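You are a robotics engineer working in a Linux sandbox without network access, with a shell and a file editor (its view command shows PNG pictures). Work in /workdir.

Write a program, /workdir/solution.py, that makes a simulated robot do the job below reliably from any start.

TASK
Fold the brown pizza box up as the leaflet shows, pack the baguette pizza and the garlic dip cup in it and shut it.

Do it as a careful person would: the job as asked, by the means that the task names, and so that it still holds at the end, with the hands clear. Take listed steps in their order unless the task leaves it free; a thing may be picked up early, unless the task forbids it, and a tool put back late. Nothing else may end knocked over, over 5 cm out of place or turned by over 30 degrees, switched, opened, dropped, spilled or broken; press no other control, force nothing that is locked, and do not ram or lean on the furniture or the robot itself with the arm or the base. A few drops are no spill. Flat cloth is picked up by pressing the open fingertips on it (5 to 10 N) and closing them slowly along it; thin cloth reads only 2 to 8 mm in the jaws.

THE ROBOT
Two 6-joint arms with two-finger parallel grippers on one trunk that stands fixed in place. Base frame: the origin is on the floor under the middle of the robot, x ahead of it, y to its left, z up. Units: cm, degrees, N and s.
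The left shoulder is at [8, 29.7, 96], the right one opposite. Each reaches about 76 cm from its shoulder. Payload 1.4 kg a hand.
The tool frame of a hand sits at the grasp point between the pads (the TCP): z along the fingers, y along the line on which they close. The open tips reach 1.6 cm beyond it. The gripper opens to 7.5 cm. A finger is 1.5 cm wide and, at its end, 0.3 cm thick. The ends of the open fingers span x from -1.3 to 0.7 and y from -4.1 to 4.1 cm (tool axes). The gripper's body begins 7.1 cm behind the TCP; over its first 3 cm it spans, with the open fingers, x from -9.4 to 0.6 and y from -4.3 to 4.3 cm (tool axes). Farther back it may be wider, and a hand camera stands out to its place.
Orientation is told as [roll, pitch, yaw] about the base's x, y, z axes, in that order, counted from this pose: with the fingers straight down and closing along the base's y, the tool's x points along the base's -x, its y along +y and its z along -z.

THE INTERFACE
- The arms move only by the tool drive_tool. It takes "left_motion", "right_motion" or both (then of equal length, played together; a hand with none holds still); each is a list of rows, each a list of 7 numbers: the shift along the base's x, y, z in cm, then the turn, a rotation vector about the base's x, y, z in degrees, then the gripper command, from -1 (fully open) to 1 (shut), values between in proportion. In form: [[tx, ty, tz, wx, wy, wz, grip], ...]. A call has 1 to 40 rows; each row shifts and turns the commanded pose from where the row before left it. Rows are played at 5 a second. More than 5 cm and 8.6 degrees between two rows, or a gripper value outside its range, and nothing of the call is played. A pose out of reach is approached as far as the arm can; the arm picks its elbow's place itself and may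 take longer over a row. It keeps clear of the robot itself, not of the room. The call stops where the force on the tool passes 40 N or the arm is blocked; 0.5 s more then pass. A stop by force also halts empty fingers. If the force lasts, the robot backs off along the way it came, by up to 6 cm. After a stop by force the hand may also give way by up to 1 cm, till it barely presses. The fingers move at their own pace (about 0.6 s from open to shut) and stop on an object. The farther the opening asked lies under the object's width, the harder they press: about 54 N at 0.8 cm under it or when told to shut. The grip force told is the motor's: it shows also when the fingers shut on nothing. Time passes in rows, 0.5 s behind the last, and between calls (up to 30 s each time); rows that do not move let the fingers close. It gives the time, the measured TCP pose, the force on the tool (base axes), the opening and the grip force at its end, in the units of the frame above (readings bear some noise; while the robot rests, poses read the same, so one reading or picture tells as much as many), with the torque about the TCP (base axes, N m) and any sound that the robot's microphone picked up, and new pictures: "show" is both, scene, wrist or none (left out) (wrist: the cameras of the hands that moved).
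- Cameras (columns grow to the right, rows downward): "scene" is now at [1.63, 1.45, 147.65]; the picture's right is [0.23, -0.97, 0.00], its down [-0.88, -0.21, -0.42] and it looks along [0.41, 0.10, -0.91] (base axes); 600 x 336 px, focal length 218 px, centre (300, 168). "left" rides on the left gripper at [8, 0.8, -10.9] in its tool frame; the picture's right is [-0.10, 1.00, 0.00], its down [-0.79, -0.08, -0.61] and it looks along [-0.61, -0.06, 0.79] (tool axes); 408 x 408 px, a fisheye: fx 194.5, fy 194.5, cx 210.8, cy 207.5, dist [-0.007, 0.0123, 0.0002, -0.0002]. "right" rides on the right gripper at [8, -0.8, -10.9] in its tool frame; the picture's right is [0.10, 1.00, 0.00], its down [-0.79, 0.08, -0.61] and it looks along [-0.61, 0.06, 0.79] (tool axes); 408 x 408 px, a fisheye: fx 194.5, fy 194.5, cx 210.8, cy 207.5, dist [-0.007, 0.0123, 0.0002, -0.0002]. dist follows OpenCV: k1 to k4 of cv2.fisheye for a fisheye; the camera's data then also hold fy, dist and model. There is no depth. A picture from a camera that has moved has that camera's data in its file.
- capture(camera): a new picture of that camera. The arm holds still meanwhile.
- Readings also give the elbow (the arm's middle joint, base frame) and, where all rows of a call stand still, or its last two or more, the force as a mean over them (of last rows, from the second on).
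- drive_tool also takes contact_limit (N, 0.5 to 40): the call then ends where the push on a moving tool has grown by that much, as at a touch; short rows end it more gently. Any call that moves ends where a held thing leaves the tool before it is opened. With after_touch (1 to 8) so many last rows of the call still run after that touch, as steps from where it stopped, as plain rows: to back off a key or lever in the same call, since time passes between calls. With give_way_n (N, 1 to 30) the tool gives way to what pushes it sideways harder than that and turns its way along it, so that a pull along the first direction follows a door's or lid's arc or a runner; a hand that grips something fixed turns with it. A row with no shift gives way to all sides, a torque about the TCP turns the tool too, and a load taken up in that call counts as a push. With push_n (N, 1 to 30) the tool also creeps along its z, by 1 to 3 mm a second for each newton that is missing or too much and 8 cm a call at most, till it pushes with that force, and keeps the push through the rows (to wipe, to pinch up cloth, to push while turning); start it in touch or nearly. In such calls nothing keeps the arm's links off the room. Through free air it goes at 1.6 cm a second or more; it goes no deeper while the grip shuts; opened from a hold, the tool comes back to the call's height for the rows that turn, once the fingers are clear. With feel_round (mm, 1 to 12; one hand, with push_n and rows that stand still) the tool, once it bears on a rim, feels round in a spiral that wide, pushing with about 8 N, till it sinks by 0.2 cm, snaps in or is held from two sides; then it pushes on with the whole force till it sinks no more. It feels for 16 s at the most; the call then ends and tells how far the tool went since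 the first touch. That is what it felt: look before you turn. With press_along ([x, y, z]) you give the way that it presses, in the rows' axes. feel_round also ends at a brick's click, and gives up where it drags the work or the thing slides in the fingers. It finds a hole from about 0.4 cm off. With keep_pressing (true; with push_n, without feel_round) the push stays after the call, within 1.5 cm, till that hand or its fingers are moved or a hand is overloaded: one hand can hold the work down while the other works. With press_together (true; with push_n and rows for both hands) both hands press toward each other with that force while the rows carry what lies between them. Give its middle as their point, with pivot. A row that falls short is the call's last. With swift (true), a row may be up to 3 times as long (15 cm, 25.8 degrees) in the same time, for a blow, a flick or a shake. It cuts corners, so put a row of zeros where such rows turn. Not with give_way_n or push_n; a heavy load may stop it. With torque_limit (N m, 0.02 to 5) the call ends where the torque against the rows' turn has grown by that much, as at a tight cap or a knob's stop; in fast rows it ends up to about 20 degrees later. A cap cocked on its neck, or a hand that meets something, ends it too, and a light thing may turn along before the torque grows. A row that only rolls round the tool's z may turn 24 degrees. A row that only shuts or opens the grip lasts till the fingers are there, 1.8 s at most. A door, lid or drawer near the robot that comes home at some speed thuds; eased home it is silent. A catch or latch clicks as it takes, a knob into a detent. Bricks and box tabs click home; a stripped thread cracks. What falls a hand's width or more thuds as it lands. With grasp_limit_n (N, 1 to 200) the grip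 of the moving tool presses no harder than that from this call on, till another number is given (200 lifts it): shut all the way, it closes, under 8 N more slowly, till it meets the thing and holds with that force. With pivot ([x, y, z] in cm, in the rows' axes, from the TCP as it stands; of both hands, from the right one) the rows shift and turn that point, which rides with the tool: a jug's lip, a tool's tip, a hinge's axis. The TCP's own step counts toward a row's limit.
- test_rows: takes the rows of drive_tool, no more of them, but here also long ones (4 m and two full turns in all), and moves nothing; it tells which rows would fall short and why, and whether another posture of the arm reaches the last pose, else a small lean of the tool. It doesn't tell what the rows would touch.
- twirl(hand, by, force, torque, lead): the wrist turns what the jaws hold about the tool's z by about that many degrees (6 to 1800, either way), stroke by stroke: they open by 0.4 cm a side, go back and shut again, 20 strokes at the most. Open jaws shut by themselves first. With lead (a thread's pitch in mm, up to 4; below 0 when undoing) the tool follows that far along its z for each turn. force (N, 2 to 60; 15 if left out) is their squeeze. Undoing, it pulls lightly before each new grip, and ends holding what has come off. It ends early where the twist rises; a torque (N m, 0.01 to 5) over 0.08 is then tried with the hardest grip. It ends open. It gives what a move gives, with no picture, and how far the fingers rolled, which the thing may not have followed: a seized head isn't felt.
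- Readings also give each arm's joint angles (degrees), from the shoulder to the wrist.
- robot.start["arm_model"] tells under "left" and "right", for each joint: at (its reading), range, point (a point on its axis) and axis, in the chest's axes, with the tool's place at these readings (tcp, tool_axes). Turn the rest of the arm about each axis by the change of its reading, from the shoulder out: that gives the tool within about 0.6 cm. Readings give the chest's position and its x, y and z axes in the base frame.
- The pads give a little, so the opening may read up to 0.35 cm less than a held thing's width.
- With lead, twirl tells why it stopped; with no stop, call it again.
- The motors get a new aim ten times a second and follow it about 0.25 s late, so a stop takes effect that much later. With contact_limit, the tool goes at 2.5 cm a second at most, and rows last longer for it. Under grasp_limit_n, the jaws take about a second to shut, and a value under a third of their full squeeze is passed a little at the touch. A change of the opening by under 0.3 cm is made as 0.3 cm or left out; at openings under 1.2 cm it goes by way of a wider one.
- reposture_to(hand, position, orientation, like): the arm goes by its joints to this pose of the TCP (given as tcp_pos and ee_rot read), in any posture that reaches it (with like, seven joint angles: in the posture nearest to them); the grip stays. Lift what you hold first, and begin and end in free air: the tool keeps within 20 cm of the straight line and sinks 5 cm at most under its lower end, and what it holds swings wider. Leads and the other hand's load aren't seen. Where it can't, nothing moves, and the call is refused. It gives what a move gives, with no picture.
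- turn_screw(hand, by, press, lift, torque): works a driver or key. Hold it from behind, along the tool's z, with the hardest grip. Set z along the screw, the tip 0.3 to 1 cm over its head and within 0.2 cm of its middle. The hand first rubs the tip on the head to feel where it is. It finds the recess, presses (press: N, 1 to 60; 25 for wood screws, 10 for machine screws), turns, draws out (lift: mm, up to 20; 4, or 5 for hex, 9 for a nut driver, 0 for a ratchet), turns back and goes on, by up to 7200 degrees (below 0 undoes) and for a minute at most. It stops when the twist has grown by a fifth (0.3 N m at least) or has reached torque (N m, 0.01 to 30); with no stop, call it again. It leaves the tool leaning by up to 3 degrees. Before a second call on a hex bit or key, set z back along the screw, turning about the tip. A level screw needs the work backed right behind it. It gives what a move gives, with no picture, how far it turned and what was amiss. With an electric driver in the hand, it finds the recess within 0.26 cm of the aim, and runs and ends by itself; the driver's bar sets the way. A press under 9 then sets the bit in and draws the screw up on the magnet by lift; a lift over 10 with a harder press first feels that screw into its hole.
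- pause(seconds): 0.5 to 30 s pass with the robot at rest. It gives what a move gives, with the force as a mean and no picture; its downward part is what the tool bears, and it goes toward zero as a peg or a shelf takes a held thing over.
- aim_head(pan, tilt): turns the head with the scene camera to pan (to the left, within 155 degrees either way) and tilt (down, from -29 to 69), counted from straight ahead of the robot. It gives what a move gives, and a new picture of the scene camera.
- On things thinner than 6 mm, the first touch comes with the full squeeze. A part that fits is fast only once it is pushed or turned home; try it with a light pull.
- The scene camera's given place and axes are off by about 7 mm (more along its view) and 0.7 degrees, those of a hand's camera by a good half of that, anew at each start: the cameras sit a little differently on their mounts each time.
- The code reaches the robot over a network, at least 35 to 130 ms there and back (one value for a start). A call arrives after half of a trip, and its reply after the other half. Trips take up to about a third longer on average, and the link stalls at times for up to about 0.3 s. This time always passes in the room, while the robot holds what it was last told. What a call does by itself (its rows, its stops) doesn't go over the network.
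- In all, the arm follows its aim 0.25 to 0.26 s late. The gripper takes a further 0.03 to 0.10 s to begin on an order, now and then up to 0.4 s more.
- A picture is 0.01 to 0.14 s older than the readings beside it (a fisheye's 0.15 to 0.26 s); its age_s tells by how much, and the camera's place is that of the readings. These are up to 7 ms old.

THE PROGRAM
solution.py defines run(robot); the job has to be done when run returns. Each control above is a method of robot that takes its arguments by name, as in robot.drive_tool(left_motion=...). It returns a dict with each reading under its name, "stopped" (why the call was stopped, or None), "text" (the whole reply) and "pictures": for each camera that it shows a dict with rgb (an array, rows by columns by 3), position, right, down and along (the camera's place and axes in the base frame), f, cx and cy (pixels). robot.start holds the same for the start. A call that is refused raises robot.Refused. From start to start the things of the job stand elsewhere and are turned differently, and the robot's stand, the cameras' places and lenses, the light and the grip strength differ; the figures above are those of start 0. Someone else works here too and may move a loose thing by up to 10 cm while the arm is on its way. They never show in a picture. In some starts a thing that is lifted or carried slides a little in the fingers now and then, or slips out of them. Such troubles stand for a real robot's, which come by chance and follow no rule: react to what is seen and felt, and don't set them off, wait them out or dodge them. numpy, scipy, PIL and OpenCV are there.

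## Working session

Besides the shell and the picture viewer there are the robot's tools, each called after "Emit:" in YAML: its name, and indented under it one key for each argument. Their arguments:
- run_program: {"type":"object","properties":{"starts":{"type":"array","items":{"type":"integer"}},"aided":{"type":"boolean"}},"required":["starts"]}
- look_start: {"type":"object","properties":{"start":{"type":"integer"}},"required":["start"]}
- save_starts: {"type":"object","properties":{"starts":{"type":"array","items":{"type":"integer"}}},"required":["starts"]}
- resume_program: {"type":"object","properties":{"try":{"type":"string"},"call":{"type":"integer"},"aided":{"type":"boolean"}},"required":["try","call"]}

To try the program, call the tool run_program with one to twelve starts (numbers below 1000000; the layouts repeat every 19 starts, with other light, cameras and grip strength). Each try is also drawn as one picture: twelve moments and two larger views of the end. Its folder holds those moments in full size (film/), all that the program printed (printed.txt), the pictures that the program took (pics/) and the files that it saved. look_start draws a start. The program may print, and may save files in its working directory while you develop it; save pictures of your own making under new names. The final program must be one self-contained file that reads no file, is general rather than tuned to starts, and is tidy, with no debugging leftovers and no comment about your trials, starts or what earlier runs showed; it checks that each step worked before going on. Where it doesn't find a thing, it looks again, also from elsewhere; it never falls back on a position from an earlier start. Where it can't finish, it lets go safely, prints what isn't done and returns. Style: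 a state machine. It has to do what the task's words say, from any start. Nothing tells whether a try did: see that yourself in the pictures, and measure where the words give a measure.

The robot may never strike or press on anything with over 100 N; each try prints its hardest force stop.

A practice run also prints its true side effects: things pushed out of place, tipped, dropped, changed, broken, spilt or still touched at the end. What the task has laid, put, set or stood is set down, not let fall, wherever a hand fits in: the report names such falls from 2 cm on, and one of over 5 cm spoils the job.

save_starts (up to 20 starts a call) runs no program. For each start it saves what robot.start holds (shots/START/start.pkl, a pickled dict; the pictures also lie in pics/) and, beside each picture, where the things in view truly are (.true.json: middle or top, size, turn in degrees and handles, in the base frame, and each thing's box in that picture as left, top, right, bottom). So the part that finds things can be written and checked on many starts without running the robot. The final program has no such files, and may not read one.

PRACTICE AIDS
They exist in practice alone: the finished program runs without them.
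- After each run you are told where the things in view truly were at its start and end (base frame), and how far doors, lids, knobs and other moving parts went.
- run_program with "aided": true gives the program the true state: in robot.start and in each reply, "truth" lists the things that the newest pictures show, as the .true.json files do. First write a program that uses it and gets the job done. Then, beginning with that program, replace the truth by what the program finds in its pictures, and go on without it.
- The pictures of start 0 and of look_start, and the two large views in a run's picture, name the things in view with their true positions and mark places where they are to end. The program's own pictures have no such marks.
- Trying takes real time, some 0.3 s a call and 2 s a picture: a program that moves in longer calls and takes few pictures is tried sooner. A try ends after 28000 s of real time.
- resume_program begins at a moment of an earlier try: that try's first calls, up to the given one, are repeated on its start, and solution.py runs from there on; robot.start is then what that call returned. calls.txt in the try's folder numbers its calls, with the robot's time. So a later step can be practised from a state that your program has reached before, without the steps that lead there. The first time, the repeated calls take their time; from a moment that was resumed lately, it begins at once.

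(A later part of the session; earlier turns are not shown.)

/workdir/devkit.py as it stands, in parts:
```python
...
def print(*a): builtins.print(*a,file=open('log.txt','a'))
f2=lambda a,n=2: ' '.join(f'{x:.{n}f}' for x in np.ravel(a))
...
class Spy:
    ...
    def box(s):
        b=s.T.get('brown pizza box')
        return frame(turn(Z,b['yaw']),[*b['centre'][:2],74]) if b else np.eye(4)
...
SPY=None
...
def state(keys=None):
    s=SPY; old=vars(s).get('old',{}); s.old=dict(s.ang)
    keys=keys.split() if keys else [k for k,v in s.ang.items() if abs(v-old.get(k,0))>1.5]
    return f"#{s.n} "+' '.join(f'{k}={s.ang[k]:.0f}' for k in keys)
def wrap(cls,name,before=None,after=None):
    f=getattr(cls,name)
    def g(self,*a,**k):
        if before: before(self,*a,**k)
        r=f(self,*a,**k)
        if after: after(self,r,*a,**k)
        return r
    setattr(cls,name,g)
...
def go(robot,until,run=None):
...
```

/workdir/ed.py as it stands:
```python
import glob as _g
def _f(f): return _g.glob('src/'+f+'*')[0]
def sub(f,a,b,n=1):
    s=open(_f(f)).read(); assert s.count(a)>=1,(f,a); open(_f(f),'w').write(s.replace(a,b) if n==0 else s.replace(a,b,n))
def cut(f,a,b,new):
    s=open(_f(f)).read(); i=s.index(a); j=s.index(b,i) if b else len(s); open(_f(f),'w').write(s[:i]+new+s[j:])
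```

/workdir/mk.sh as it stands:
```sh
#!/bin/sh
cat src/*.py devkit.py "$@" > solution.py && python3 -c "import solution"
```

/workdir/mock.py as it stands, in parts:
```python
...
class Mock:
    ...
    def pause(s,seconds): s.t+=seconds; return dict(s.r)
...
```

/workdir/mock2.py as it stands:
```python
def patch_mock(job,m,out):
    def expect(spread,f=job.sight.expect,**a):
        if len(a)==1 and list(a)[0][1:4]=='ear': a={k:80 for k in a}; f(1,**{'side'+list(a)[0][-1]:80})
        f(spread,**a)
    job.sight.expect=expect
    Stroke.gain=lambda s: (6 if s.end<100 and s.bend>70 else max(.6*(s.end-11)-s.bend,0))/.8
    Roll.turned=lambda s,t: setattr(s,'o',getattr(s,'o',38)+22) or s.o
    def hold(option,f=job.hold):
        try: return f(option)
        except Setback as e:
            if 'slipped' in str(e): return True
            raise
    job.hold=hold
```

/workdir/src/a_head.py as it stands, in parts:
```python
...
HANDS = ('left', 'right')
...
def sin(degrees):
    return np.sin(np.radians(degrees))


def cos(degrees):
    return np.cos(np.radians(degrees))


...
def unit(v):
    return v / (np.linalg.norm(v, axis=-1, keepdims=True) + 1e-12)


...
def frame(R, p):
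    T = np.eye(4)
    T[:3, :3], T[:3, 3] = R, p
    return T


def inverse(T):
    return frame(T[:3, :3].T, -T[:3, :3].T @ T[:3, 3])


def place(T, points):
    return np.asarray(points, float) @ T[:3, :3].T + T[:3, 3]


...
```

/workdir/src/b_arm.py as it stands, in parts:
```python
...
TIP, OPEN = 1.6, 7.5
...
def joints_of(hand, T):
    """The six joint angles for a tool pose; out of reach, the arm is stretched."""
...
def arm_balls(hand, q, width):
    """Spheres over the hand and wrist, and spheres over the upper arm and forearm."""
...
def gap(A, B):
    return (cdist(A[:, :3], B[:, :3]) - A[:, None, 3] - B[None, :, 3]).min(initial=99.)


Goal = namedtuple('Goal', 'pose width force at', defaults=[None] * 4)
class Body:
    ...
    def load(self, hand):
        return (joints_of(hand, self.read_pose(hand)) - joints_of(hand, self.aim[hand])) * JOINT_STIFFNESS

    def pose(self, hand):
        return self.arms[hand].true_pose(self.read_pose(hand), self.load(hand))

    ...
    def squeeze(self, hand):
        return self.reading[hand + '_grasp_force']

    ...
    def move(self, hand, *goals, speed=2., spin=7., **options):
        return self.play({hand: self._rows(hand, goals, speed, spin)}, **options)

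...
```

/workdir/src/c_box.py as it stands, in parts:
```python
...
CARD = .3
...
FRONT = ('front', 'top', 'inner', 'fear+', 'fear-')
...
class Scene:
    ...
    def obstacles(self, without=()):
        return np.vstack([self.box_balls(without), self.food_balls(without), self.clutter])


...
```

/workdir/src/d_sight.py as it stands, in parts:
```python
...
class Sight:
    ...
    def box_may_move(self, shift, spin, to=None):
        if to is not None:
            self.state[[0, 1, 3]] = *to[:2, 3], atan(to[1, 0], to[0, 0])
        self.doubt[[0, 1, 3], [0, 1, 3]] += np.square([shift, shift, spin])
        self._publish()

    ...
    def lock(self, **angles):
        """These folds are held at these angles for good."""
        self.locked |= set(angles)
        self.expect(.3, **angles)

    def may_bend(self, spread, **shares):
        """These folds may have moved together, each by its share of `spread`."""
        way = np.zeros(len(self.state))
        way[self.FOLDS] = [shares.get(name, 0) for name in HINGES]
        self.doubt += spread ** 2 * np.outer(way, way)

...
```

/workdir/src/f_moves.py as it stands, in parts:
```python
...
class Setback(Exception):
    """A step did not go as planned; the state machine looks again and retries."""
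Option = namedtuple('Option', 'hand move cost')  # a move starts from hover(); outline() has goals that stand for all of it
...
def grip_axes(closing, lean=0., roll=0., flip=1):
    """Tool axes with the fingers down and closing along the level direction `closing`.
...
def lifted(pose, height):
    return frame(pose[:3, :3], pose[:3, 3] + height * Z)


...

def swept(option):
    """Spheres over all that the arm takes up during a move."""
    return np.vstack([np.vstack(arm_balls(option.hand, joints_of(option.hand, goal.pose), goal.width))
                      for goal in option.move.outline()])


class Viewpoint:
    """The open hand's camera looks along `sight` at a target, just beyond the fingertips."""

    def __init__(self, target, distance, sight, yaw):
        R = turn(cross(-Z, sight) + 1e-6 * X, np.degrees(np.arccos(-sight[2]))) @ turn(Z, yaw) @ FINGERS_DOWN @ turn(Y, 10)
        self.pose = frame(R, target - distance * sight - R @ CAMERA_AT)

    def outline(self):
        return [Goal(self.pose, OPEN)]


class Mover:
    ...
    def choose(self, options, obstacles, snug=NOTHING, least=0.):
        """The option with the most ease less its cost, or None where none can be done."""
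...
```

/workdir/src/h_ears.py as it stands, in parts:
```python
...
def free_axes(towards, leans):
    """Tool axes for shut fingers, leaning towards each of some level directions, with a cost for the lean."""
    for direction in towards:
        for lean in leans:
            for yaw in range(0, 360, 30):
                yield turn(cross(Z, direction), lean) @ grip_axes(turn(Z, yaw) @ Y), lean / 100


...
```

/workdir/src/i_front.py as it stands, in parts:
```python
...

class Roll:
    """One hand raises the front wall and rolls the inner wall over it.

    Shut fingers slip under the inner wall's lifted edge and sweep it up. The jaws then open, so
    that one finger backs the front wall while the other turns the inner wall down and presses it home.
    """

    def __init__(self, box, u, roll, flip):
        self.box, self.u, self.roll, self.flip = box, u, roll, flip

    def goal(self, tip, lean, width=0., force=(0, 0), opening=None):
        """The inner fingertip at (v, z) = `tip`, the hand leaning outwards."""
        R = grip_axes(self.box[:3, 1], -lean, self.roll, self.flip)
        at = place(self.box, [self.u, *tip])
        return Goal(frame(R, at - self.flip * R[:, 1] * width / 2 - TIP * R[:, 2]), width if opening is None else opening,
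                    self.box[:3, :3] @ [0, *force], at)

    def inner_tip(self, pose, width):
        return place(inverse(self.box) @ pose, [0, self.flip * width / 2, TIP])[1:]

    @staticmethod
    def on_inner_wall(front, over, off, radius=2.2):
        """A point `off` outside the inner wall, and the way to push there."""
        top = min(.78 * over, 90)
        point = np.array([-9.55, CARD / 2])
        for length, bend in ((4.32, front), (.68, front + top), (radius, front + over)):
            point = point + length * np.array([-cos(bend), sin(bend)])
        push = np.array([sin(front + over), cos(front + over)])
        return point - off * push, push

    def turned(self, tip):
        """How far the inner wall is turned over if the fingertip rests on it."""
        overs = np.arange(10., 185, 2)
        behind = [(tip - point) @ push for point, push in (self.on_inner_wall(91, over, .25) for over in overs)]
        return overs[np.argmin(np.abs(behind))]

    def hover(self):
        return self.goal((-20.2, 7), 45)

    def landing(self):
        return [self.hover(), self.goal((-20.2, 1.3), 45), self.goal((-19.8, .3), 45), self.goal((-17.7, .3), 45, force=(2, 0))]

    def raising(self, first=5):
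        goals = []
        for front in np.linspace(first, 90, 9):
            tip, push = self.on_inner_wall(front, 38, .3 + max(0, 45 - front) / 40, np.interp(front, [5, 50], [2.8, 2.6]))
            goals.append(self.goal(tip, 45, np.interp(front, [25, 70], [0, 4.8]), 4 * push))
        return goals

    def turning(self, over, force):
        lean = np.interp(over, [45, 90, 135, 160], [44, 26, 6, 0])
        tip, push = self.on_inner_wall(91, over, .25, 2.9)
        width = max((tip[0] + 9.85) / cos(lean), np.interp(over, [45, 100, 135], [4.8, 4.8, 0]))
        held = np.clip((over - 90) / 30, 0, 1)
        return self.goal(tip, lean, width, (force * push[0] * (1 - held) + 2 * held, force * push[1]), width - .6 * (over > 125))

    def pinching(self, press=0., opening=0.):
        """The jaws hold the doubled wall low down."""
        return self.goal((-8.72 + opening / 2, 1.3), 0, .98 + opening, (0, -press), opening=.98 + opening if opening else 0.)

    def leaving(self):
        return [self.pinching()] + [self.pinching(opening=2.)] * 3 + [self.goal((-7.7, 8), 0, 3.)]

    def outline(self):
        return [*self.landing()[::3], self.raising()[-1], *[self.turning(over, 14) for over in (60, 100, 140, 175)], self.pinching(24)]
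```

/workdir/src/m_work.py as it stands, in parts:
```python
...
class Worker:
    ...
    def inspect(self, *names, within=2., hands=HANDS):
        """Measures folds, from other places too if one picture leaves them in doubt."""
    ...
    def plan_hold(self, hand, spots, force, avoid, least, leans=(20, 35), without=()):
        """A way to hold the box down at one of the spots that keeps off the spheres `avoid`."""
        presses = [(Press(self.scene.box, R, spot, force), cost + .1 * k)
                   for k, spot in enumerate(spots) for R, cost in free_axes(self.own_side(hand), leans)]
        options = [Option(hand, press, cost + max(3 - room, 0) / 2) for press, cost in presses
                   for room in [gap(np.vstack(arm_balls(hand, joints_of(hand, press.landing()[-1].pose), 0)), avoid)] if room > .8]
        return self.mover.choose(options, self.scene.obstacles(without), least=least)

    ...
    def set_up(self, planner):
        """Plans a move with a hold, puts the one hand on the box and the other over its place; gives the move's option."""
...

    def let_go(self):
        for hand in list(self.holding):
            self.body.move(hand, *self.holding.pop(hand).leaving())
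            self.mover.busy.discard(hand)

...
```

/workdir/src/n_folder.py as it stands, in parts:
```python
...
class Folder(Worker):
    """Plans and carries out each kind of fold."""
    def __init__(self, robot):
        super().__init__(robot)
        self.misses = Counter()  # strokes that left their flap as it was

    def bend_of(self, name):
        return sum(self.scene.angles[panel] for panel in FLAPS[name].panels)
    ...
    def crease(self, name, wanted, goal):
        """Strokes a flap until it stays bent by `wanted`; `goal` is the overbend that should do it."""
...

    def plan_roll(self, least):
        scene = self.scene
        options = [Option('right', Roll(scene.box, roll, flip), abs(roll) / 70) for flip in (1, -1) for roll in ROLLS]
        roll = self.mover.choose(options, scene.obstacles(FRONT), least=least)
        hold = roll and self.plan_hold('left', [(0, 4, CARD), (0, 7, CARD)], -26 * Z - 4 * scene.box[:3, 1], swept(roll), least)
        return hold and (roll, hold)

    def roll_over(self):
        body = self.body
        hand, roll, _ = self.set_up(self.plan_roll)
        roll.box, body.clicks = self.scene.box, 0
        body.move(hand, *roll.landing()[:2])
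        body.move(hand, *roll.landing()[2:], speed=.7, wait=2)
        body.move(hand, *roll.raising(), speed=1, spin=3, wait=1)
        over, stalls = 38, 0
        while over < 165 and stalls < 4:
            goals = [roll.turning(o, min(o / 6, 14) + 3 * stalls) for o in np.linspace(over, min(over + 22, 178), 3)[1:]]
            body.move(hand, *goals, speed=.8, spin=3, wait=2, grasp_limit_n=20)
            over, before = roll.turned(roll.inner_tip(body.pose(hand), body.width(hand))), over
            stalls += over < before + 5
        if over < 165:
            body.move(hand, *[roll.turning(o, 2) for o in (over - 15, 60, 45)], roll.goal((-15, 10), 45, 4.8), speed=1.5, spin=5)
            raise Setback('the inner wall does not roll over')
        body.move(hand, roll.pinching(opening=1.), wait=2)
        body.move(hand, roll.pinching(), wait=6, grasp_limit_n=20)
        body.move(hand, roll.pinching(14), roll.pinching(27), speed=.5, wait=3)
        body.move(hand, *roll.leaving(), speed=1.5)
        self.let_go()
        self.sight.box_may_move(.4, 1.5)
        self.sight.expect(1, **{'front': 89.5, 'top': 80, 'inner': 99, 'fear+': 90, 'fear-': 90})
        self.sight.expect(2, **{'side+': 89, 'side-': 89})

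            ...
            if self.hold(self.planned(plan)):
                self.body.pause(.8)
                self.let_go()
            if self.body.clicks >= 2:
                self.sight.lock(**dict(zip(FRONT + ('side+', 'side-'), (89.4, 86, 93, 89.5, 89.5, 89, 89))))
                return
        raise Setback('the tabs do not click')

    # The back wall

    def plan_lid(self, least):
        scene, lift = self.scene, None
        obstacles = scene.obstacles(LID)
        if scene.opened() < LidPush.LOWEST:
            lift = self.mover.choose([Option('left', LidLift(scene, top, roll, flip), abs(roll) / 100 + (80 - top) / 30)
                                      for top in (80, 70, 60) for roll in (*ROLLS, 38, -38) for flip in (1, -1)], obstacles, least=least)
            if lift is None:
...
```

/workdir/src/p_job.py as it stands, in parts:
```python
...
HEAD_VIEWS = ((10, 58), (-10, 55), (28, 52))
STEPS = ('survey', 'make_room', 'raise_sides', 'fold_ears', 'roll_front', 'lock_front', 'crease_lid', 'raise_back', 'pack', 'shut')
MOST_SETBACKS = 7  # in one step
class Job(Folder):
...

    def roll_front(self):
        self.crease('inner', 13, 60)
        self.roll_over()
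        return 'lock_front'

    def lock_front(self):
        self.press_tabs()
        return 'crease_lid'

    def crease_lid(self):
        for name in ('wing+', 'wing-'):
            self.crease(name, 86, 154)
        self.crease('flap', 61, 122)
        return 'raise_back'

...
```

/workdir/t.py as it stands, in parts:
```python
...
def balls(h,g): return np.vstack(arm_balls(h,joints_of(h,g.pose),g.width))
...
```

```bash
cd /workdir; cat > e.py <<'E'
exec(open('ed.py').read())
cut('i_front','class Roll:',None,'''class Roll:
    """One hand raises the front wall and rolls the inner wall over it.

    Shut fingers slip under the inner wall's lifted edge and sweep it up. The jaws then open, so
    that one finger backs the front wall while the other turns the inner wall down against it.
    """

    def __init__(self, scene, u, roll):
        self.box, self.u, self.roll = scene.box, u, roll
        self.front, self.over = max(scene.angles['front'], 5), max(scene.angles['top'] + scene.angles['inner'], 38)
        self.flat = self.front + self.over < 55

    def goal(self, tip, lean, width=0., force=(0, 0), opening=None):
        """The inner fingertip at (v, z) = `tip`, the hand leaning outwards."""
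        R = grip_axes(self.box[:3, 1], -lean, self.roll)
        at = place(self.box, [self.u, *tip])
        return Goal(frame(R, at - R[:, 1] * width / 2 - TIP * R[:, 2]), width if opening is None else opening,
                    self.box[:3, :3] @ [0, *force], at)

    @staticmethod
    def on_inner_wall(front, over, off, radius=2.2):
        """A point `off` outside the inner wall, and the way to push there."""
        top = min(.78 * over, 90)
        point = np.array([-9.55, CARD / 2])
        for length, bend in ((4.32, front), (.68, front + top), (radius, front + over)):
            point = point + length * np.array([-cos(bend), sin(bend)])
        push = np.array([sin(front + over), cos(front + over)])
        return point - off * push, push

    def turned(self, pose, width):
        """How far the inner wall is turned over if the inner fingertip rests on it."""
        tip, overs = place(inverse(self.box) @ pose, [0, width / 2, TIP])[1:], np.arange(10., 185, 2)
        behind = [(tip - point) @ push for point, push in (self.on_inner_wall(91, over, .25) for over in overs)]
        return overs[np.argmin(np.abs(behind))]

    @staticmethod
    def lean_at(over):
        return np.interp(over, [38, 45, 90, 135, 160], [45, 44, 26, 6, 0])

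    def lifting(self, front, clear=0.):
        off = clear + .3 + max(0, 83 - front - self.over) / 40
        tip, push = self.on_inner_wall(front, self.over, off, np.interp(front, [5, 50], [2.8, 2.6]))
        return self.goal(tip, min(self.lean_at(self.over) + 90 - front, 45), np.interp(front + self.over, [63, 108], [0, 4.8]), 4 * push * (not clear))

    def hover(self):
        return self.goal((-20.2, 7), 45) if self.flat else Goal(lifted(self.lifting(self.front, 2.5).pose, 3), self.lifting(self.front).width)

    def landing(self):
        if self.flat:
            return [self.goal((-20.2, 1.3), 45), self.goal((-19.8, .3), 45), self.goal((-17.7, .3), 45, force=(2, 0))]
        return [self.lifting(self.front, clear) for clear in (2.5, .5)]

    def raising(self):
        return [self.lifting(front) for front in np.linspace(self.front, 90, 9)]

    def turning(self, over, force):
        lean = self.lean_at(over)
        tip, push = self.on_inner_wall(91, over, .25, 2.9)
        width = max((tip[0] + 9.85) / cos(lean), np.interp(over, [45, 100, 135], [4.8, 4.8, 0]))
        held = np.clip((over - 90) / 30, 0, 1)
        return self.goal(tip, lean, width, (force * push[0] * (1 - held) + 2 * held, force * push[1]), width - .6 * (over > 125))

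    def pinching(self, press=0., opening=0.):
        """The jaws hold the doubled wall low down."""
        return self.goal((-8.72 + opening / 2, 1.3), 0, .98 + opening, (0, -press), opening=.98 + opening if opening else 0.)

    def leaving(self):
        return [self.pinching()] + [self.pinching(opening=opening) for opening in (1, 2, 3, 3)] + [self.goal((-7.2, 9), 0, 4.)]

    def outline(self):
        return [self.hover(), self.landing()[-1], self.raising()[-1], *[self.turning(over, 14) for over in (60, 100, 140, 175)], self.pinching(10)]


class RidgePress(Press):
    """The middle of the shut fingertips bears on the inner corner of the doubled wall's top."""

    def __init__(self, box, R, u, shift, force):
        super().__init__(box, R, (u, -8.9 + shift, 4.9), -force * Z)
        self.edge = np.zeros(3)
''')
cut('n_folder','    def plan_roll','    # The back wall','''    def plan_ridge(self, avoid, least, shift=0., force=26.):
        """A press of the left hand on the front wall's top that keeps off the spheres `avoid`."""
        u, v = self.scene.box[:3, :2].T
        presses = [(RidgePress(self.scene.box, R, along, shift, force), 2 * cost + (1 - abs(R[:, 0] @ v)))
                   for along in (7, 5) for R, cost in free_axes([v, unit(v + u)], (10, 20, 30)) if R[:, 0] @ v < -.7]
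        return self.keeping_off('left', presses, avoid, least, FRONT)

    def plan_roll(self, least):
        scene = self.scene
        for u in (-5, -3):
            roll = self.mover.choose([Option('right', Roll(scene, u, roll), abs(roll + 20) / 70) for roll in (0, -15, -22, -28)],
                                     scene.obstacles(FRONT), least=least)
            hold = roll and self.plan_hold('left', [(u / 2, 4, CARD), (u / 2, 7, CARD)], -26 * Z - 4 * scene.box[:3, 1], swept(roll), least)
            if hold and self.plan_ridge(taken_by('right', roll.move.pinching()) + [0, 0, 0, 1], least):
                return roll, hold
        return None

    def roll_over(self):
        """Raises the front wall and turns the inner wall down; the right hand is left holding the two together."""
        body, sight = self.body, self.sight
        hand, roll, _ = self.set_up(self.plan_roll)
        roll.box, body.clicks = self.scene.box, 0
        body.move(hand, roll.hover(), roll.landing()[0])
        body.move(hand, *roll.landing()[1:], speed=.7, wait=2)
        body.move(hand, *roll.raising(), speed=1, spin=3, wait=1)
        over, stalls = roll.over, 0
        while over < 140 and stalls < 4:
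            goals = [roll.turning(o, min(o / 6, 14) + 3 * stalls) for o in np.linspace(over, over + 22, 3)[1:]]
            body.move(hand, *goals, speed=.8, spin=3, wait=2, grasp_limit_n=20)
            over, before = roll.turned(body.pose(hand), body.width(hand)), over
            stalls += over < before + 5
        if over > 115:
            body.move(hand, roll.turning(158, 8), roll.turning(172, 5), roll.pinching(opening=.5), speed=.8, spin=3, wait=2)
            body.move(hand, roll.pinching(8), wait=6, grasp_limit_n=18)
        self.holding[hand] = roll
        self.mover.busy.add(hand)
        self.let_go(['left'])
        sight.box_may_move(.4, 1.5)
        if not .5 < body.width(hand) < 1.5:
            raise Setback('the inner wall does not roll over')
        sight.expect(1.5, **{'front': 89.5, 'top': 78, 'inner': 102, 'fear+': 90, 'fear-': 90, 'side+': 89, 'side-': 89})

    def press_tabs(self):
        """Presses on the wall's top until both tabs have clicked into their slots."""
        for shift, force in ((0, 24), (0, 31), (.35, 31), (-.35, 31), (.7, 31), (-.7, 31)):
            if self.body.clicks >= 2:
                return
            press = self.plan_ridge(self.body.balls('right'), 0, shift, force)
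            if press is None:
                break
            with suppress(Setback):
                if self.hold(press):
                    self.body.pause(3)
            self.let_go(['left'])
        if self.body.clicks < 2:
            raise Setback('the tabs do not click')

    def find_front(self):
        """Measures the front wall after it has been let go unlocked."""
        self.sight.expect(22, front=45, inner=55)
        self.sight.expect(2, top=35)
        for ear in FRONT[3:]:
            self.sight.may_bend(6, **{ear: 1})
        self.inspect('front', 'inner', within=4)

''')
sub('m_work','''        options = [Option(hand, press, cost + max(3 - room, 0) / 2) for press, cost in presses
                   for room in [gap(np.vstack(arm_balls(hand, joints_of(hand, press.landing()[-1].pose), 0)), avoid)] if room > .8]
''','''        return self.keeping_off(hand, presses, avoid, least, without)

    def keeping_off(self, hand, presses, avoid, least, without):
        options = [Option(hand, press, cost + max(3 - room, 0) / 2) for press, cost in presses
                   for room in [gap(taken_by(hand, press.landing()[-1]), avoid)] if room > .8]
''')
sub('m_work','''    def let_go(self):
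        for hand in list(self.holding):
''','''    def let_go(self, hands=HANDS):
        for hand in filter(self.holding.get, hands):
''')
cut('f_moves','def swept','class Viewpoint','''def taken_by(hand, goal):
    return np.vstack(arm_balls(hand, joints_of(hand, goal.pose), goal.width))


def swept(option):
    """Spheres over all that the arm takes up during a move."""
    return np.vstack([taken_by(option.hand, goal) for goal in option.move.outline()])


''')
cut('p_job','    def roll_front','    def crease_lid','''    def roll_front(self):
        if self.front_raised:
            self.find_front()
        if self.scene.angles['front'] < 12:
            self.crease('inner', 13, 60)
        self.roll_over()
        self.press_tabs()
        self.let_go()
        self.sight.lock(**dict(zip(FRONT + ('side+', 'side-'), (89.4, 86, 93, 89.5, 89.5, 89, 89))))
        return 'crease_lid'

''')
sub('p_job',"'roll_front', 'lock_front', ","'roll_front', ")
sub('n_folder',"        self.misses = Counter()  # strokes that left their flap as it was\n","        self.misses = Counter()  # strokes that left their flap as it was\n        self.front_raised = False\n")
sub('n_folder',"roll.box, body.clicks = self.scene.box, 0","roll.box, body.clicks, self.front_raised = self.scene.box, 0, True")
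E
python3 e.py; cat > x.py <<'E'
RUNS=[('072_start%d'%k,n) for k,n in ((19,276),(21,280),(22,280),(24,253),(27,263),(30,293),(32,264))]
Folder.front_raised=False
ON=[0]
wrap(Folder,'roll_over',lambda s: ON.__setitem__(0,1))
def tell(b,r,rows,*a,**k):
    if ON[0]:
        h=list(rows)[0]; T=inverse(SPY.box())@b.pose(h)
        print('   ',h[0],state('front top inner'),'tip',f2(place(T,[0,0,TIP]),1),'z',f2(T[:3,2],2),'w',b.width(h),b.squeeze(h),'F',f2(b.force(h),0),'clicks',b.clicks)
wrap(Body,'play',None,tell)
wrap(Folder,'plan_roll',None,lambda s,r,l: l or print('plan',r and (r[0].move.u,r[0].move.roll)))
def run(robot):
    go(robot,'crease_lid',RUNS)
E
./mk.sh x.py; grep -n "plan_roll\|lock_front\|roll" mock.py | head
```

```text
(no output)
```

Emit:
resume_program:
  try: "072_start30"
  call: 293
  aided: true

```text
start 30: the program ran to its end; ended at 1485 s after 318 calls; force stops 0; side effects: none; picture: runs/073_start30/film.png
truly, at the start (base frame, cm): brown pizza box middle [39.0, 11.8, 74.1], turned -16.0 degrees; baguette pizza middle [40.6, -14.3, 75.3], turned 107.0 degrees; brown pizza box inside top [39.1, 12.0, 74.3], turned -16.0 degrees; garlic dip cup middle [65.2, -0.2, 75.4], turned -2.0 degrees; brown pizza box left side middle [28.2, 14.9, 74.1], turned to 0.0 degrees (shut 90.0, open 0.0); brown pizza box left back ear middle [31.5, 26.1, 74.1], turned to 0.0 degrees (shut 90.0, open 0.0); brown pizza box left front ear middle [25.0, 3.4, 74.1], turned to -0.0 degrees (shut 90.0, open 0.0); brown pizza box back wall middle [42.2, 23.1, 74.1], turned to -0.0 degrees (shut 90.0, open 0.0); brown pizza box front wall middle [35.8, 0.6, 74.1], turned to -0.0 degrees (shut 90.0, open 0.0); brown pizza box left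 lid wing middle [35.5, 37.0, 74.1], turned to 0.0 degrees (shut 90.0, open 0.0); brown pizza box wall top middle [35.1, -1.8, 74.1], turned to 0.0 degrees (shut 90.0, open 0.0); brown pizza box inner wall middle [34.5, -4.2, 74.1], turned to 0.0 degrees (shut 90.0, open 0.0); brown pizza box lid middle [45.3, 33.9, 74.1], turned to 0.0 degrees (shut 90.0, open 0.0); brown pizza box right side middle [49.8, 8.8, 74.1], turned to 0.0 degrees (shut 90.0, open 0.0); brown pizza box right back ear middle [53.0, 20.0, 74.1], turned to 0.0 degrees (shut 90.0, open 0.0); brown pizza box right front ear middle [46.5, -2.7, 74.1], turned to -0.0 degrees (shut 90.0, open 0.0)
truly, at the end (base frame, cm): brown pizza box middle [36.6, 8.5, 74.2], turned 7.0 degrees; baguette pizza middle [57.0, -12.9, 75.3], turned 62.0 degrees; brown pizza box inside top [36.5, 8.7, 74.3], turned 7.0 degrees; garlic dip cup middle [65.2, -0.2, 75.4], turned -2.0 degrees; brown pizza box lid flap middle [32.2, 41.9, 74.2], turned to 0.2 degrees (shut 90.0, open 0.0); brown pizza box left lid wing middle [23.4, 30.2, 74.2], turned to 0.0 degrees (shut 90.0, open 0.0); brown pizza box lid middle [33.6, 31.2, 74.1], turned to 0.0 degrees (shut 90.0, open 0.0); brown pizza box right lid wing middle [43.7, 32.8, 74.2], turned to 0.2 degrees (shut 90.0, open 0.0); brown pizza box left back ear middle [28.7, 16.6, 76.4], turned to 92.7 degrees (shut 90.0, open 0.0); brown pizza box back wall middle [35.0, 20.1, 74.2], turned to -0.0 degrees (shut 90.0, open 0.0)
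truly, parts that move: brown pizza box left side turns from 90 (shut) to 0 (open) degrees: 0 at the start, 0 to 149 on the way, 87.9 at the end; brown pizza box left back ear turns from 90 (shut) to 0 (open) degrees: 0 at the start, -38.2 to 169.3 on the way, 92.7 at the end; brown pizza box left front ear turns from 90 (shut) to 0 (open) degrees: -0 at the start, -38.2 to 155.6 on the way, 85.6 at the end; brown pizza box back wall turns from 90 (shut) to 0 (open) degrees: -0 at the start, -0 to 4.1 on the way, -0 at the end; brown pizza box front wall turns from 90 (shut) to 0 (open) degrees: -0 at the start, -0.1 to 91.2 on the way, 52.7 at the end; brown pizza box left lid wing turns from 90 (shut) to 0 (open) degrees: 0 at the start, 0 to 0 on the way, 0 at the end; brown pizza box wall top turns from 90 (shut) to 0 (open) degrees: 0 at the start, 0 to 97.4 on the way, 36.2 at the end; brown pizza box inner wall turns from 90 (shut) to 0 (open) degrees: 0 at the start, 0 to 98.4 on the way, 54.7 at the end
```

```bash
cd /workdir; cut -c1-190 runs/073_start30/log.txt | head -70
```

```text
  #297 see r ok 162 0.95 0.7 0.2 -0.4 -0.3 
STROKE #299 t772 from -0 end 60 -1.9 0.0 -1.0 1.0 inset 2.34 z 0.07 skew 0.3
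  felt 2.54
  -> #302 side-=88 bear-=94 fear-=86 top=3 inner=7 side+=85 bear+=93 fear+=84
  #304 see r ok 238 0.99 0.9 0.1 -0.4 -0.3 top=-0/3~0
  #307 see r ok 115 0.84 0.8 0.1 -0.4 -0.3 top=-0/3~0
STROKE #309 t794 from 7 end 60 0.0 15.0 -1.0 1.0 inset 2.46 z 0.27 skew 0.2
  felt 2.61
  -> #312 inner=16
  #314 see r ok 242 1.00 1.0 0.1 -0.4 -0.4 top=-0/4~0
plan None
SLIDE 37.1 4.9 -3.4 -> 39.0 5.0 14.0
  slide from 37.1 4.9 -3.4 ('left', '0 4', '0.9 -0.5 0.0', '0.0 0.0 -1.0')
    l #316 front=0 top=4 inner=16 tip 0.8 4.1 6.4 z 0.01 0.00 -1.00 w 7.51 0.0 F -1 1 -0 clicks 0
  #317 see l ok 148 1.00 1.0 0.1 -0.4 -0.4 top=-0/4~0
    l #318 front=0 top=4 inner=16 tip 1.0 4.0 1.0 z 0.01 -0.00 -1.00 w 7.51 0.1 F -2 1 1 clicks 0
    l #319 front=0 top=5 inner=16 tip 0.9 4.0 -0.1 z 0.00 0.00 -1.00 w 7.47 0.0 F 0 1 19 clicks 0
  #320 box moved 0.4 -0.2 1.0
    l #320 front=0 top=5 inner=16 tip 1.0 3.9 -0.1 z -0.01 0.00 -1.00 w 7.51 0.0 F -5 0 18 clicks 0
    l #321 front=0 top=5 inner=16 tip 1.1 4.2 5.9 z -0.00 0.01 -1.00 w 7.51 0.1 F 0 0 -0 clicks 0
  #322 see s ok 171 1.00 0.9 0.2 -0.4 0.0 top=-0/5~0
  #323 see l ok 110 0.98 0.9 0.2 -0.4 -0.0 top=-0/5~0
  slide from 37.4 4.8 -2.0 ('left', '0 4', '0.9 -0.5 0.0', '0.0 0.0 -1.0')
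    l #324 front=0 top=5 inner=16 tip 0.6 4.3 6.1 z -0.00 0.01 -1.00 w 7.51 0.0 F -0 1 -2 clicks 0
  #325 see l ok 143 1.01 0.9 0.2 -0.4 -0.0 top=-0/5~0
    l #326 front=0 top=5 inner=16 tip 0.8 4.0 0.9 z 0.01 0.00 -1.00 w 7.51 0.0 F 0 -0 1 clicks 0
    l #327 front=0 top=5 inner=16 tip 0.7 4.1 -0.1 z 0.01 0.00 -1.00 w 7.47 0.1 F 2 -0 18 clicks 0
    l #328 front=0 top=5 inner=16 tip 0.7 3.4 -0.1 z -0.01 -0.01 -1.00 w 7.51 0.1 F -4 -1 18 clicks 0
    l #329 front=0 top=5 inner=16 tip 0.7 4.2 5.9 z -0.00 0.01 -1.00 w 7.51 0.1 F 1 -0 -0 clicks 0
  #330 see s ok 169 1.00 0.9 0.2 -0.4 -0.3 top=-0/5~0
  #331 see l ok 114 0.97 0.9 0.2 -0.4 -0.3 top=-0/5~0
  slide from 37.7 4.9 -1.3 ('left', '0 4', '0.9 -0.5 0.0', '0.0 0.0 -1.0')
    l #332 front=0 top=5 inner=16 tip 0.6 4.2 6.0 z 0.00 0.00 -1.00 w 7.51 0.1 F 2 -0 -1 clicks 0
  #333 see l ok 140 1.01 0.9 0.2 -0.4 -0.3 top=-0/5~0
    l #334 front=0 top=5 inner=16 tip 0.8 4.1 0.9 z 0.01 0.00 -1.00 w 7.51 0.1 F -0 0 1 clicks 0
    l #335 front=0 top=5 inner=16 tip 0.8 4.0 -0.1 z 0.00 0.01 -1.00 w 7.47 0.1 F -0 0 18 clicks 0
    l #336 front=0 top=5 inner=16 tip 0.7 3.9 -0.1 z -0.00 0.01 -1.00 w 7.47 0.2 F -2 0 18 clicks 0
    l #337 front=0 top=5 inner=16 tip 0.8 4.1 5.9 z -0.00 0.01 -1.00 w 7.51 0.0 F 0 0 -0 clicks 0
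  #338 see s ok 169 1.00 0.8 0.2 -0.4 -0.2 top=-0/5~0
  #339 see l ok 111 0.97 0.9 0.2 -0.4 -0.2 top=-0/5~0
  slide from 37.7 4.9 -1.2 ('left', '0 4', '0.9 -0.5 0.0', '0.0 0.0 -1.0')
    l #340 front=0 top=5 inner=16 tip 0.6 4.1 6.0 z 0.00 0.01 -1.00 w 7.51 0.0 F 1 -1 -1 clicks 0
  #341 see l ok 141 1.01 0.9 0.2 -0.4 -0.2 top=-0/5~0
    l #342 front=0 top=5 inner=16 tip 0.8 4.1 0.9 z 0.01 0.00 -1.00 w 7.51 0.1 F -0 -0 -0 clicks 0
    l #343 front=0 top=5 inner=16 tip 0.7 4.0 -0.1 z 0.01 0.01 -1.00 w 7.47 0.1 F 2 -1 18 clicks 0
    l #344 front=0 top=5 inner=16 tip 0.8 4.6 -0.1 z 0.01 0.03 -1.00 w 7.47 0.0 F 1 0 18 clicks 0
    l #345 front=0 top=5 inner=16 tip 0.8 4.3 6.0 z 0.00 0.01 -1.00 w 7.51 0.1 F -0 -0 -1 clicks 0
  #346 see s ok 170 1.01 0.8 0.2 -0.4 -0.1 top=-0/5~0
  #347 see l ok 112 0.99 0.8 0.2 -0.4 -0.1 top=-0/5~0
  slid 37.6 4.9 -1.1
plan None
SLIDE 37.6 4.9 -1.1 -> 39.0 5.0 14.0
  slide from 37.6 4.9 -1.1 ('left', '0 4', '0.9 -0.5 0.0', '0.0 0.0 -1.0')
    l #348 front=0 top=5 inner=16 tip 0.5 4.2 6.0 z 0.00 0.01 -1.00 w 7.51 0.1 F -1 -0 -1 clicks 0
  #349 see l ok 143 1.02 0.8 0.2 -0.4 -0.2 top=-0/5~0
    l #350 front=0 top=5 inner=16 tip 0.6 4.0 1.0 z 0.01 0.00 -1.00 w 7.51 0.1 F -0 1 2 clicks 0
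    l #351 front=0 top=5 inner=16 tip 0.5 4.0 -0.1 z 0.01 0.01 -1.00 w 7.47 0.0 F 2 -1 18 clicks 0
    l #352 front=0 top=5 inner=16 tip 0.6 4.2 -0.1 z -0.00 0.02 -1.00 w 7.47 0.0 F -2 1 18 clicks 0
    l #353 front=0 top=5 inner=16 tip 0.8 4.3 6.0 z 0.00 0.02 -1.00 w 7.51 0.0 F 0 0 -1 clicks 0
  #354 see s ok 170 1.00 0.8 0.2 -0.4 -0.1 top=-0/5~0
  #355 see l ok 114 0.98 0.8 0.2 -0.4 -0.1 top=-0/5~0 inner=20/16~2
  slide from 37.6 4.9 -1.1 ('left', '0 4', '0.9 -0.5 0.0', '0.0 0.0 -1.0')
    l #356 front=0 top=5 inner=16 tip 0.5 4.2 6.1 z -0.00 0.01 -1.00 w 7.51 0.0 F 1 0 -1 clicks 0
  #357 see l ok 142 1.01 0.8 0.2 -0.4 -0.1 top=-0/5~0 inner=20/16~2
    l #358 front=0 top=5 inner=16 tip 0.6 4.1 0.9 z 0.01 0.00 -1.00 w 7.51 0.0 F 0 1 -1 clicks 0
    l #359 front=0 top=5 inner=16 tip 0.6 4.1 -0.1 z 0.01 0.01 -1.00 w 7.47 0.0 F 3 -1 18 clicks 0
    l #360 front=0 top=5 inner=16 tip 0.5 3.7 -0.1 z -0.00 0.00 -1.00 w 7.47 0.1 F -5 0 18 clicks 0
    l #361 front=0 top=5 inner=16 tip 0.8 4.3 6.0 z -0.00 0.01 -1.00 w 7.51 0.0 F -0 -0 1 clicks 0
  #362 see s ok 171 1.00 0.9 0.2 -0.4 0.0 top=-0/5~0 inner=20/16~2
  #363 see l ok 116 0.98 0.9 0.2 -0.4 0.0 top=-0/5~0 inner=20/16~2
```

```bash
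cd /workdir; grep -v "see \|slide from" runs/073_start30/log.txt | awk '/^plan [^N]/{f=1} f' | cut -c1-150 | head -75; grep -c . runs/073_start30/log.txt; grep "^roll_front\|^plan\|SLIDE\|slid " runs/073_start30/log.txt
```

```text
plan (-3, -15)
    l #451 front=0 top=5 inner=16 tip -1.0 3.8 5.9 z -0.01 -0.33 -0.94 w 0.0 0.1 F -1 0 -0 clicks 0
    l #453 front=0 top=5 inner=16 tip -0.9 3.8 1.2 z -0.00 -0.33 -0.94 w 0.0 0.0 F -1 -1 1 clicks 0
    l #454 front=0 top=5 inner=16 tip -1.2 3.8 -0.1 z -0.01 -0.33 -0.94 w 0.0 0.0 F 0 2 24 clicks 0
    r #455 front=0 top=5 inner=16 tip -2.4 -20.0 6.5 z 0.26 0.68 -0.68 w 0.0 0.0 F -1 -0 0 clicks 0
    r #457 front=0 top=5 inner=16 tip -2.2 -19.9 1.0 z 0.26 0.68 -0.68 w 0.0 0.1 F -1 -1 0 clicks 0
    r #458 front=0 top=7 inner=19 tip -2.4 -17.4 0.1 z 0.26 0.69 -0.68 w 0.0 0.1 F 1 -3 1 clicks 0
    r #459 front=91 top=14 inner=31 tip -2.6 -9.0 5.2 z 0.26 0.69 -0.67 w 4.66 0.1 F -0 -4 3 clicks 0
    r #460 front=91 top=41 inner=40 tip -2.5 -8.2 3.9 z 0.26 0.58 -0.77 w 4.66 0.6 F 2 -2 4 clicks 0
    r #461 front=88 top=97 inner=54 tip -2.7 -9.5 1.0 z 0.26 0.30 -0.92 w 4.7 2.4 F 1 3 5 clicks 0
    r #462 front=88 top=96 inner=62 tip -3.2 -8.3 0.9 z 0.22 0.03 -0.97 w 2.26 16.0 F 1 0 1 clicks 0
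    r #463 front=88 top=96 inner=63 tip -3.1 -8.4 0.9 z 0.23 0.03 -0.97 w 2.22 15.5 F -0 1 9 clicks 0
    l #464 front=88 top=95 inner=63 tip -1.1 3.8 5.8 z -0.01 -0.34 -0.94 w 0.0 0.0 F 1 -0 -1 clicks 0
roll_front: the inner wall does not roll over
  #465 box moved 0.5 -1.2 2.0
    r #465 front=84 top=78 inner=48 tip -3.1 -7.3 8.2 z 0.25 0.00 -0.97 w 4.0 1.5 F -2 -2 -0 clicks 0
    l #466 front=83 top=78 inner=48 tip -1.6 5.1 7.9 z -0.04 -0.34 -0.94 w 0.0 0.0 F 0 -0 -0 clicks 0
    l #467 front=83 top=78 inner=48 tip -8.9 45.1 28.3 z 0.25 0.22 -0.94 w 0.0 0.0 F 0 0 1 clicks 0
  #468 box moved 1.2 -0.8 1.0
    r #468 front=83 top=78 inner=48 tip -24.7 -53.0 28.4 z 0.18 -0.30 -0.94 w 4.0 0.0 F 0 0 1 clicks 0
=== roll_front at #470 t=1103 #470 
    r #471 front=50 top=55 inner=35 tip 0.7 -15.7 11.0 z 0.37 0.41 -0.83 w 7.47 0.1 F -0 -1 1 clicks 0
plan (-5, -15)
    l #474 front=50 top=55 inner=35 tip -1.8 4.0 6.2 z -0.00 -0.34 -0.94 w 0.0 0.1 F -0 0 0 clicks 0
    l #476 front=50 top=55 inner=35 tip -1.8 3.7 1.2 z -0.00 -0.34 -0.94 w 0.0 0.2 F 0 1 2 clicks 0
    l #477 front=50 top=55 inner=35 tip -2.1 3.9 -0.2 z -0.01 -0.33 -0.94 w 0.0 0.2 F -0 4 24 clicks 0
    r #478 front=50 top=55 inner=35 tip -4.2 -13.2 8.7 z 0.27 0.68 -0.68 w 4.81 0.1 F 1 0 -1 clicks 0
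    r #480 front=50 top=55 inner=35 tip -4.4 -13.2 5.7 z 0.26 0.68 -0.68 w 4.81 0.0 F -0 -1 1 clicks 0
    r #481 front=50 top=55 inner=35 tip -4.3 -12.1 4.2 z 0.26 0.69 -0.68 w 4.81 0.2 F 0 -1 -0 clicks 0
    r #482 front=83 top=70 inner=40 tip -4.4 -9.0 3.1 z 0.26 0.38 -0.89 w 4.81 0.3 F 1 -2 3 clicks 0
    r #483 front=85 top=67 inner=44 tip -4.3 -8.5 3.5 z 0.26 0.23 -0.94 w 3.85 0.3 F -0 -5 19 clicks 0
    r #484 front=86 top=66 inner=45 tip -4.3 -8.3 3.6 z 0.25 0.19 -0.95 w 3.51 0.0 F -1 -6 20 clicks 0
    r #485 front=89 top=61 inner=49 tip -4.2 -8.0 3.4 z 0.25 0.19 -0.95 w 3.66 0.1 F -1 -4 20 clicks 0
    r #486 front=91 top=51 inner=61 tip -4.2 -7.7 3.2 z 0.25 0.19 -0.95 w 3.48 16.1 F -1 -7 22 clicks 0
    r #487 front=91 top=53 inner=61 tip -4.2 -7.7 3.1 z 0.25 0.18 -0.95 w 3.66 16.3 F 0 -5 23 clicks 0
    l #488 front=91 top=52 inner=62 tip -2.1 3.8 5.8 z -0.01 -0.34 -0.94 w 0.0 0.0 F 1 0 -1 clicks 0
roll_front: the inner wall does not roll over
  #489 box moved -0.5 -0.1 0.0
    r #489 front=61 top=61 inner=40 tip -3.9 -9.0 8.2 z 0.25 0.00 -0.97 w 3.96 0.0 F -0 0 -2 clicks 0
    l #490 front=53 top=55 inner=38 tip -1.8 3.9 7.8 z -0.03 -0.33 -0.94 w 0.0 0.0 F -0 -0 -1 clicks 0
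    l #491 front=53 top=55 inner=38 tip -8.6 46.3 28.4 z 0.25 0.22 -0.94 w 0.0 0.0 F -0 0 0 clicks 0
    r #492 front=53 top=55 inner=38 tip -24.3 -52.9 28.3 z 0.18 -0.29 -0.94 w 3.96 0.0 F 0 -0 0 clicks 0
=== roll_front at #494 t=1172 #494 
    r #495 front=53 top=55 inner=38 tip 0.6 -15.5 11.0 z 0.37 0.42 -0.83 w 7.44 0.0 F -0 0 0 clicks 0
plan (-5, -15)
    l #498 front=53 top=55 inner=38 tip -1.9 4.2 6.1 z -0.00 -0.34 -0.94 w 0.0 0.1 F 0 0 0 clicks 0
    l #500 front=53 top=55 inner=38 tip -1.9 4.2 1.1 z -0.00 -0.34 -0.94 w 0.0 0.0 F -2 0 1 clicks 0
    l #501 front=53 top=55 inner=38 tip -2.1 4.2 -0.2 z -0.02 -0.33 -0.94 w 0.0 0.0 F -0 4 26 clicks 0
    r #502 front=53 top=55 inner=38 tip -4.5 -12.5 8.6 z 0.27 0.68 -0.68 w 4.77 0.0 F 1 -0 -0 clicks 0
    r #504 front=53 top=55 inner=38 tip -4.5 -12.7 5.7 z 0.27 0.68 -0.68 w 4.77 0.0 F -0 -0 2 clicks 0
    r #505 front=53 top=55 inner=38 tip -4.3 -11.5 4.1 z 0.27 0.68 -0.68 w 4.77 0.0 F 0 -1 1 clicks 0
    r #506 front=82 top=68 inner=43 tip -4.5 -8.7 3.1 z 0.27 0.35 -0.90 w 4.77 0.3 F 0 -1 4 clicks 0
    r #507 front=84 top=62 inner=50 tip -4.4 -8.0 3.3 z 0.26 0.22 -0.94 w 3.77 0.1 F -0 -6 18 clicks 0
    r #508 front=88 top=45 inner=70 tip -4.4 -7.8 3.3 z 0.26 0.17 -0.95 w 3.44 16.3 F -2 -5 18 clicks 0
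    r #509 front=91 top=43 inner=74 tip -4.3 -7.4 2.7 z 0.26 0.15 -0.95 w 3.92 16.0 F -2 -5 16 clicks 0
    r #510 front=91 top=44 inner=75 tip -4.4 -7.4 2.7 z 0.26 0.12 -0.96 w 3.89 16.6 F -1 -5 16 clicks 0
    r #511 front=91 top=44 inner=76 tip -4.3 -7.4 2.7 z 0.26 0.11 -0.96 w 3.81 16.1 F -1 -4 18 clicks 0
    r #512 front=91 top=44 inner=77 tip -4.3 -7.5 2.7 z 0.26 0.11 -0.96 w 3.77 16.5 F 0 -3 19 clicks 0
    r #513 front=91 top=44 inner=78 tip -4.3 -7.6 2.7 z 0.26 0.04 -0.96 w 3.7 16.2 F -1 -0 10 clicks 0
    r #514 front=91 top=45 inner=79 tip -4.2 -7.7 2.7 z 0.26 0.03 -0.96 w 3.63 15.0 F -2 -1 17 clicks 0
    l #515 front=91 top=45 inner=81 tip -2.1 4.2 5.8 z -0.01 -0.34 -0.94 w 0.0 0.2 F -0 -1 0 clicks 0
roll_front: the inner wall does not roll over
  #516 box moved -0.4 -1.1 0.0
    r #516 front=83 top=70 inner=59 tip -4.1 -7.4 8.2 z 0.25 0.00 -0.97 w 3.96 1.5 F -1 -1 -1 clicks 0
    l #517 front=82 top=70 inner=58 tip -1.8 5.2 7.9 z -0.02 -0.33 -0.94 w 0.0 0.1 F -0 0 0 clicks 0
    l #518 front=81 top=69 inner=57 tip -8.2 47.3 28.4 z 0.25 0.22 -0.94 w 0.0 0.2 F -0 0 -1 clicks 0
  #519 box moved -0.2 1.5 -1.0
    r #519 front=81 top=69 inner=57 tip -22.9 -53.6 28.4 z 0.18 -0.29 -0.94 w 3.92 0.0 F 1 -0 -0 clicks 0
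=== roll_front at #521 t=1242 #521 
    r #522 front=53 top=55 inner=47 tip 0.7 -15.2 11.0 z 0.36 0.42 -0.83 w 7.51 0.0 F 0 0 1 clicks 0
plan (-5, -15)
    l #525 front=53 top=55 inner=47 tip -2.0 4.3 6.2 z 0.00 -0.34 -0.94 w 0.0 0.0 F 1 1 0 clicks 0
    l #527 front=53 top=55 inner=47 tip -1.9 4.2 1.1 z 0.00 -0.34 -0.94 w 0.0 0.1 F -2 0 1 clicks 0
    l #528 front=53 top=55 inner=47 tip -2.2 4.2 -0.1 z -0.01 -0.33 -0.94 w 0.0 0.1 F -0 2 26 clicks 0
    r #529 front=53 top=55 inner=47 tip -4.4 -11.8 8.4 z 0.26 0.68 -0.68 w 4.81 0.0 F 1 -0 1 clicks 0
358
plan None
SLIDE 37.1 4.9 -3.4 -> 39.0 5.0 14.0
  slid 37.6 4.9 -1.1
plan None
SLIDE 37.6 4.9 -1.1 -> 39.0 5.0 14.0
  slid 37.7 5.0 -0.7
plan None
SLIDE 37.7 5.0 -0.7 -> 39.0 7.0 14.0
  slid 38.2 6.2 2.8
roll_front: the arms cannot reach for the next move
plan None
SLIDE 38.2 6.2 2.7 -> 39.0 9.0 14.0
  slid 38.3 8.3 6.1
plan (-3, -15)
roll_front: the inner wall does not roll over
plan (-5, -15)
roll_front: the inner wall does not roll over
plan (-5, -15)
roll_front: the inner wall does not roll over
plan (-5, -15)
roll_front: the inner wall does not roll over
plan (-3, -15)
roll_front: the inner wall does not roll over
plan (-3, -15)
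roll_front: the inner wall does not roll over
plan (-3, -15)
roll_front: the inner wall does not roll over
```

```bash
cd /workdir; python3 - <<'E'
import pickle,glob
for f in sorted(glob.glob('runs/073_start30/shot_0*.pkl')):
    n=int(f[-8:-4])
    if 450<=n<=560:
        a=pickle.load(open(f,'rb'))['ang']; print(n,' '.join(f'{k}={a[k]:.0f}' for k in ('side+','side-','fear+','fear-','front','top','inner')))
E
ls runs/073_start30/film; grep -n "^\(45[5-9]\|46[0-4]\|48[2-7]\) " runs/073_start30/calls.txt | cut -c1-100
```

```text
450 side+=85 side-=88 fear+=84 fear-=85 front=0 top=5 inner=16
452 side+=85 side-=88 fear+=84 fear-=85 front=0 top=5 inner=16
456 side+=85 side-=88 fear+=84 fear-=85 front=0 top=5 inner=16
470 side+=89 side-=89 fear+=89 fear-=89 front=83 top=78 inner=48
472 side+=85 side-=88 fear+=84 fear-=86 front=50 top=55 inner=35
475 side+=85 side-=88 fear+=84 fear-=86 front=50 top=55 inner=35
479 side+=85 side-=88 fear+=84 fear-=86 front=50 top=55 inner=35
494 side+=85 side-=88 fear+=84 fear-=86 front=53 top=55 inner=38
496 side+=85 side-=88 fear+=84 fear-=86 front=53 top=55 inner=38
499 side+=85 side-=88 fear+=84 fear-=86 front=53 top=55 inner=38
503 side+=85 side-=88 fear+=84 fear-=86 front=53 top=55 inner=38
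521 side+=89 side-=89 fear+=89 fear-=89 front=81 top=69 inner=57
523 side+=85 side-=88 fear+=84 fear-=86 front=53 top=55 inner=47
526 side+=85 side-=88 fear+=84 fear-=86 front=53 top=55 inner=47
530 side+=85 side-=88 fear+=84 fear-=86 front=53 top=55 inner=47
544 side+=85 side-=88 fear+=84 fear-=86 front=53 top=53 inner=53
546 side+=85 side-=88 fear+=84 fear-=86 front=53 top=53 inner=53
549 side+=85 side-=88 fear+=84 fear-=86 front=53 top=53 inner=53
553 side+=85 side-=88 fear+=84 fear-=86 front=53 top=53 inner=53
00_0s.png
01_126s.png
02_263s.png
03_652s.png
04_884s.png
05_965s.png
06_1049s.png
07_1172s.png
08_1242s.png
09_1312s.png
10_1372s.png
11_1485s.png
455:455 1064.3 s drive_tool
456:456 1064.3 s capture
457:457 1065.9 s drive_tool
458:458 1068.1 s drive_tool
459:459 1071.8 s drive_tool
460:460 1074.0 s drive_tool
461:461 1077.0 s drive_tool
462:462 1080.5 s drive_tool
463:463 1082.7 s drive_tool
464:464 1084.5 s drive_tool
482:482 1131.9 s drive_tool
483:483 1134.7 s drive_tool
484:484 1136.4 s drive_tool
485:485 1139.0 s drive_tool
486:486 1141.3 s drive_tool
487:487 1144.4 s drive_tool
```

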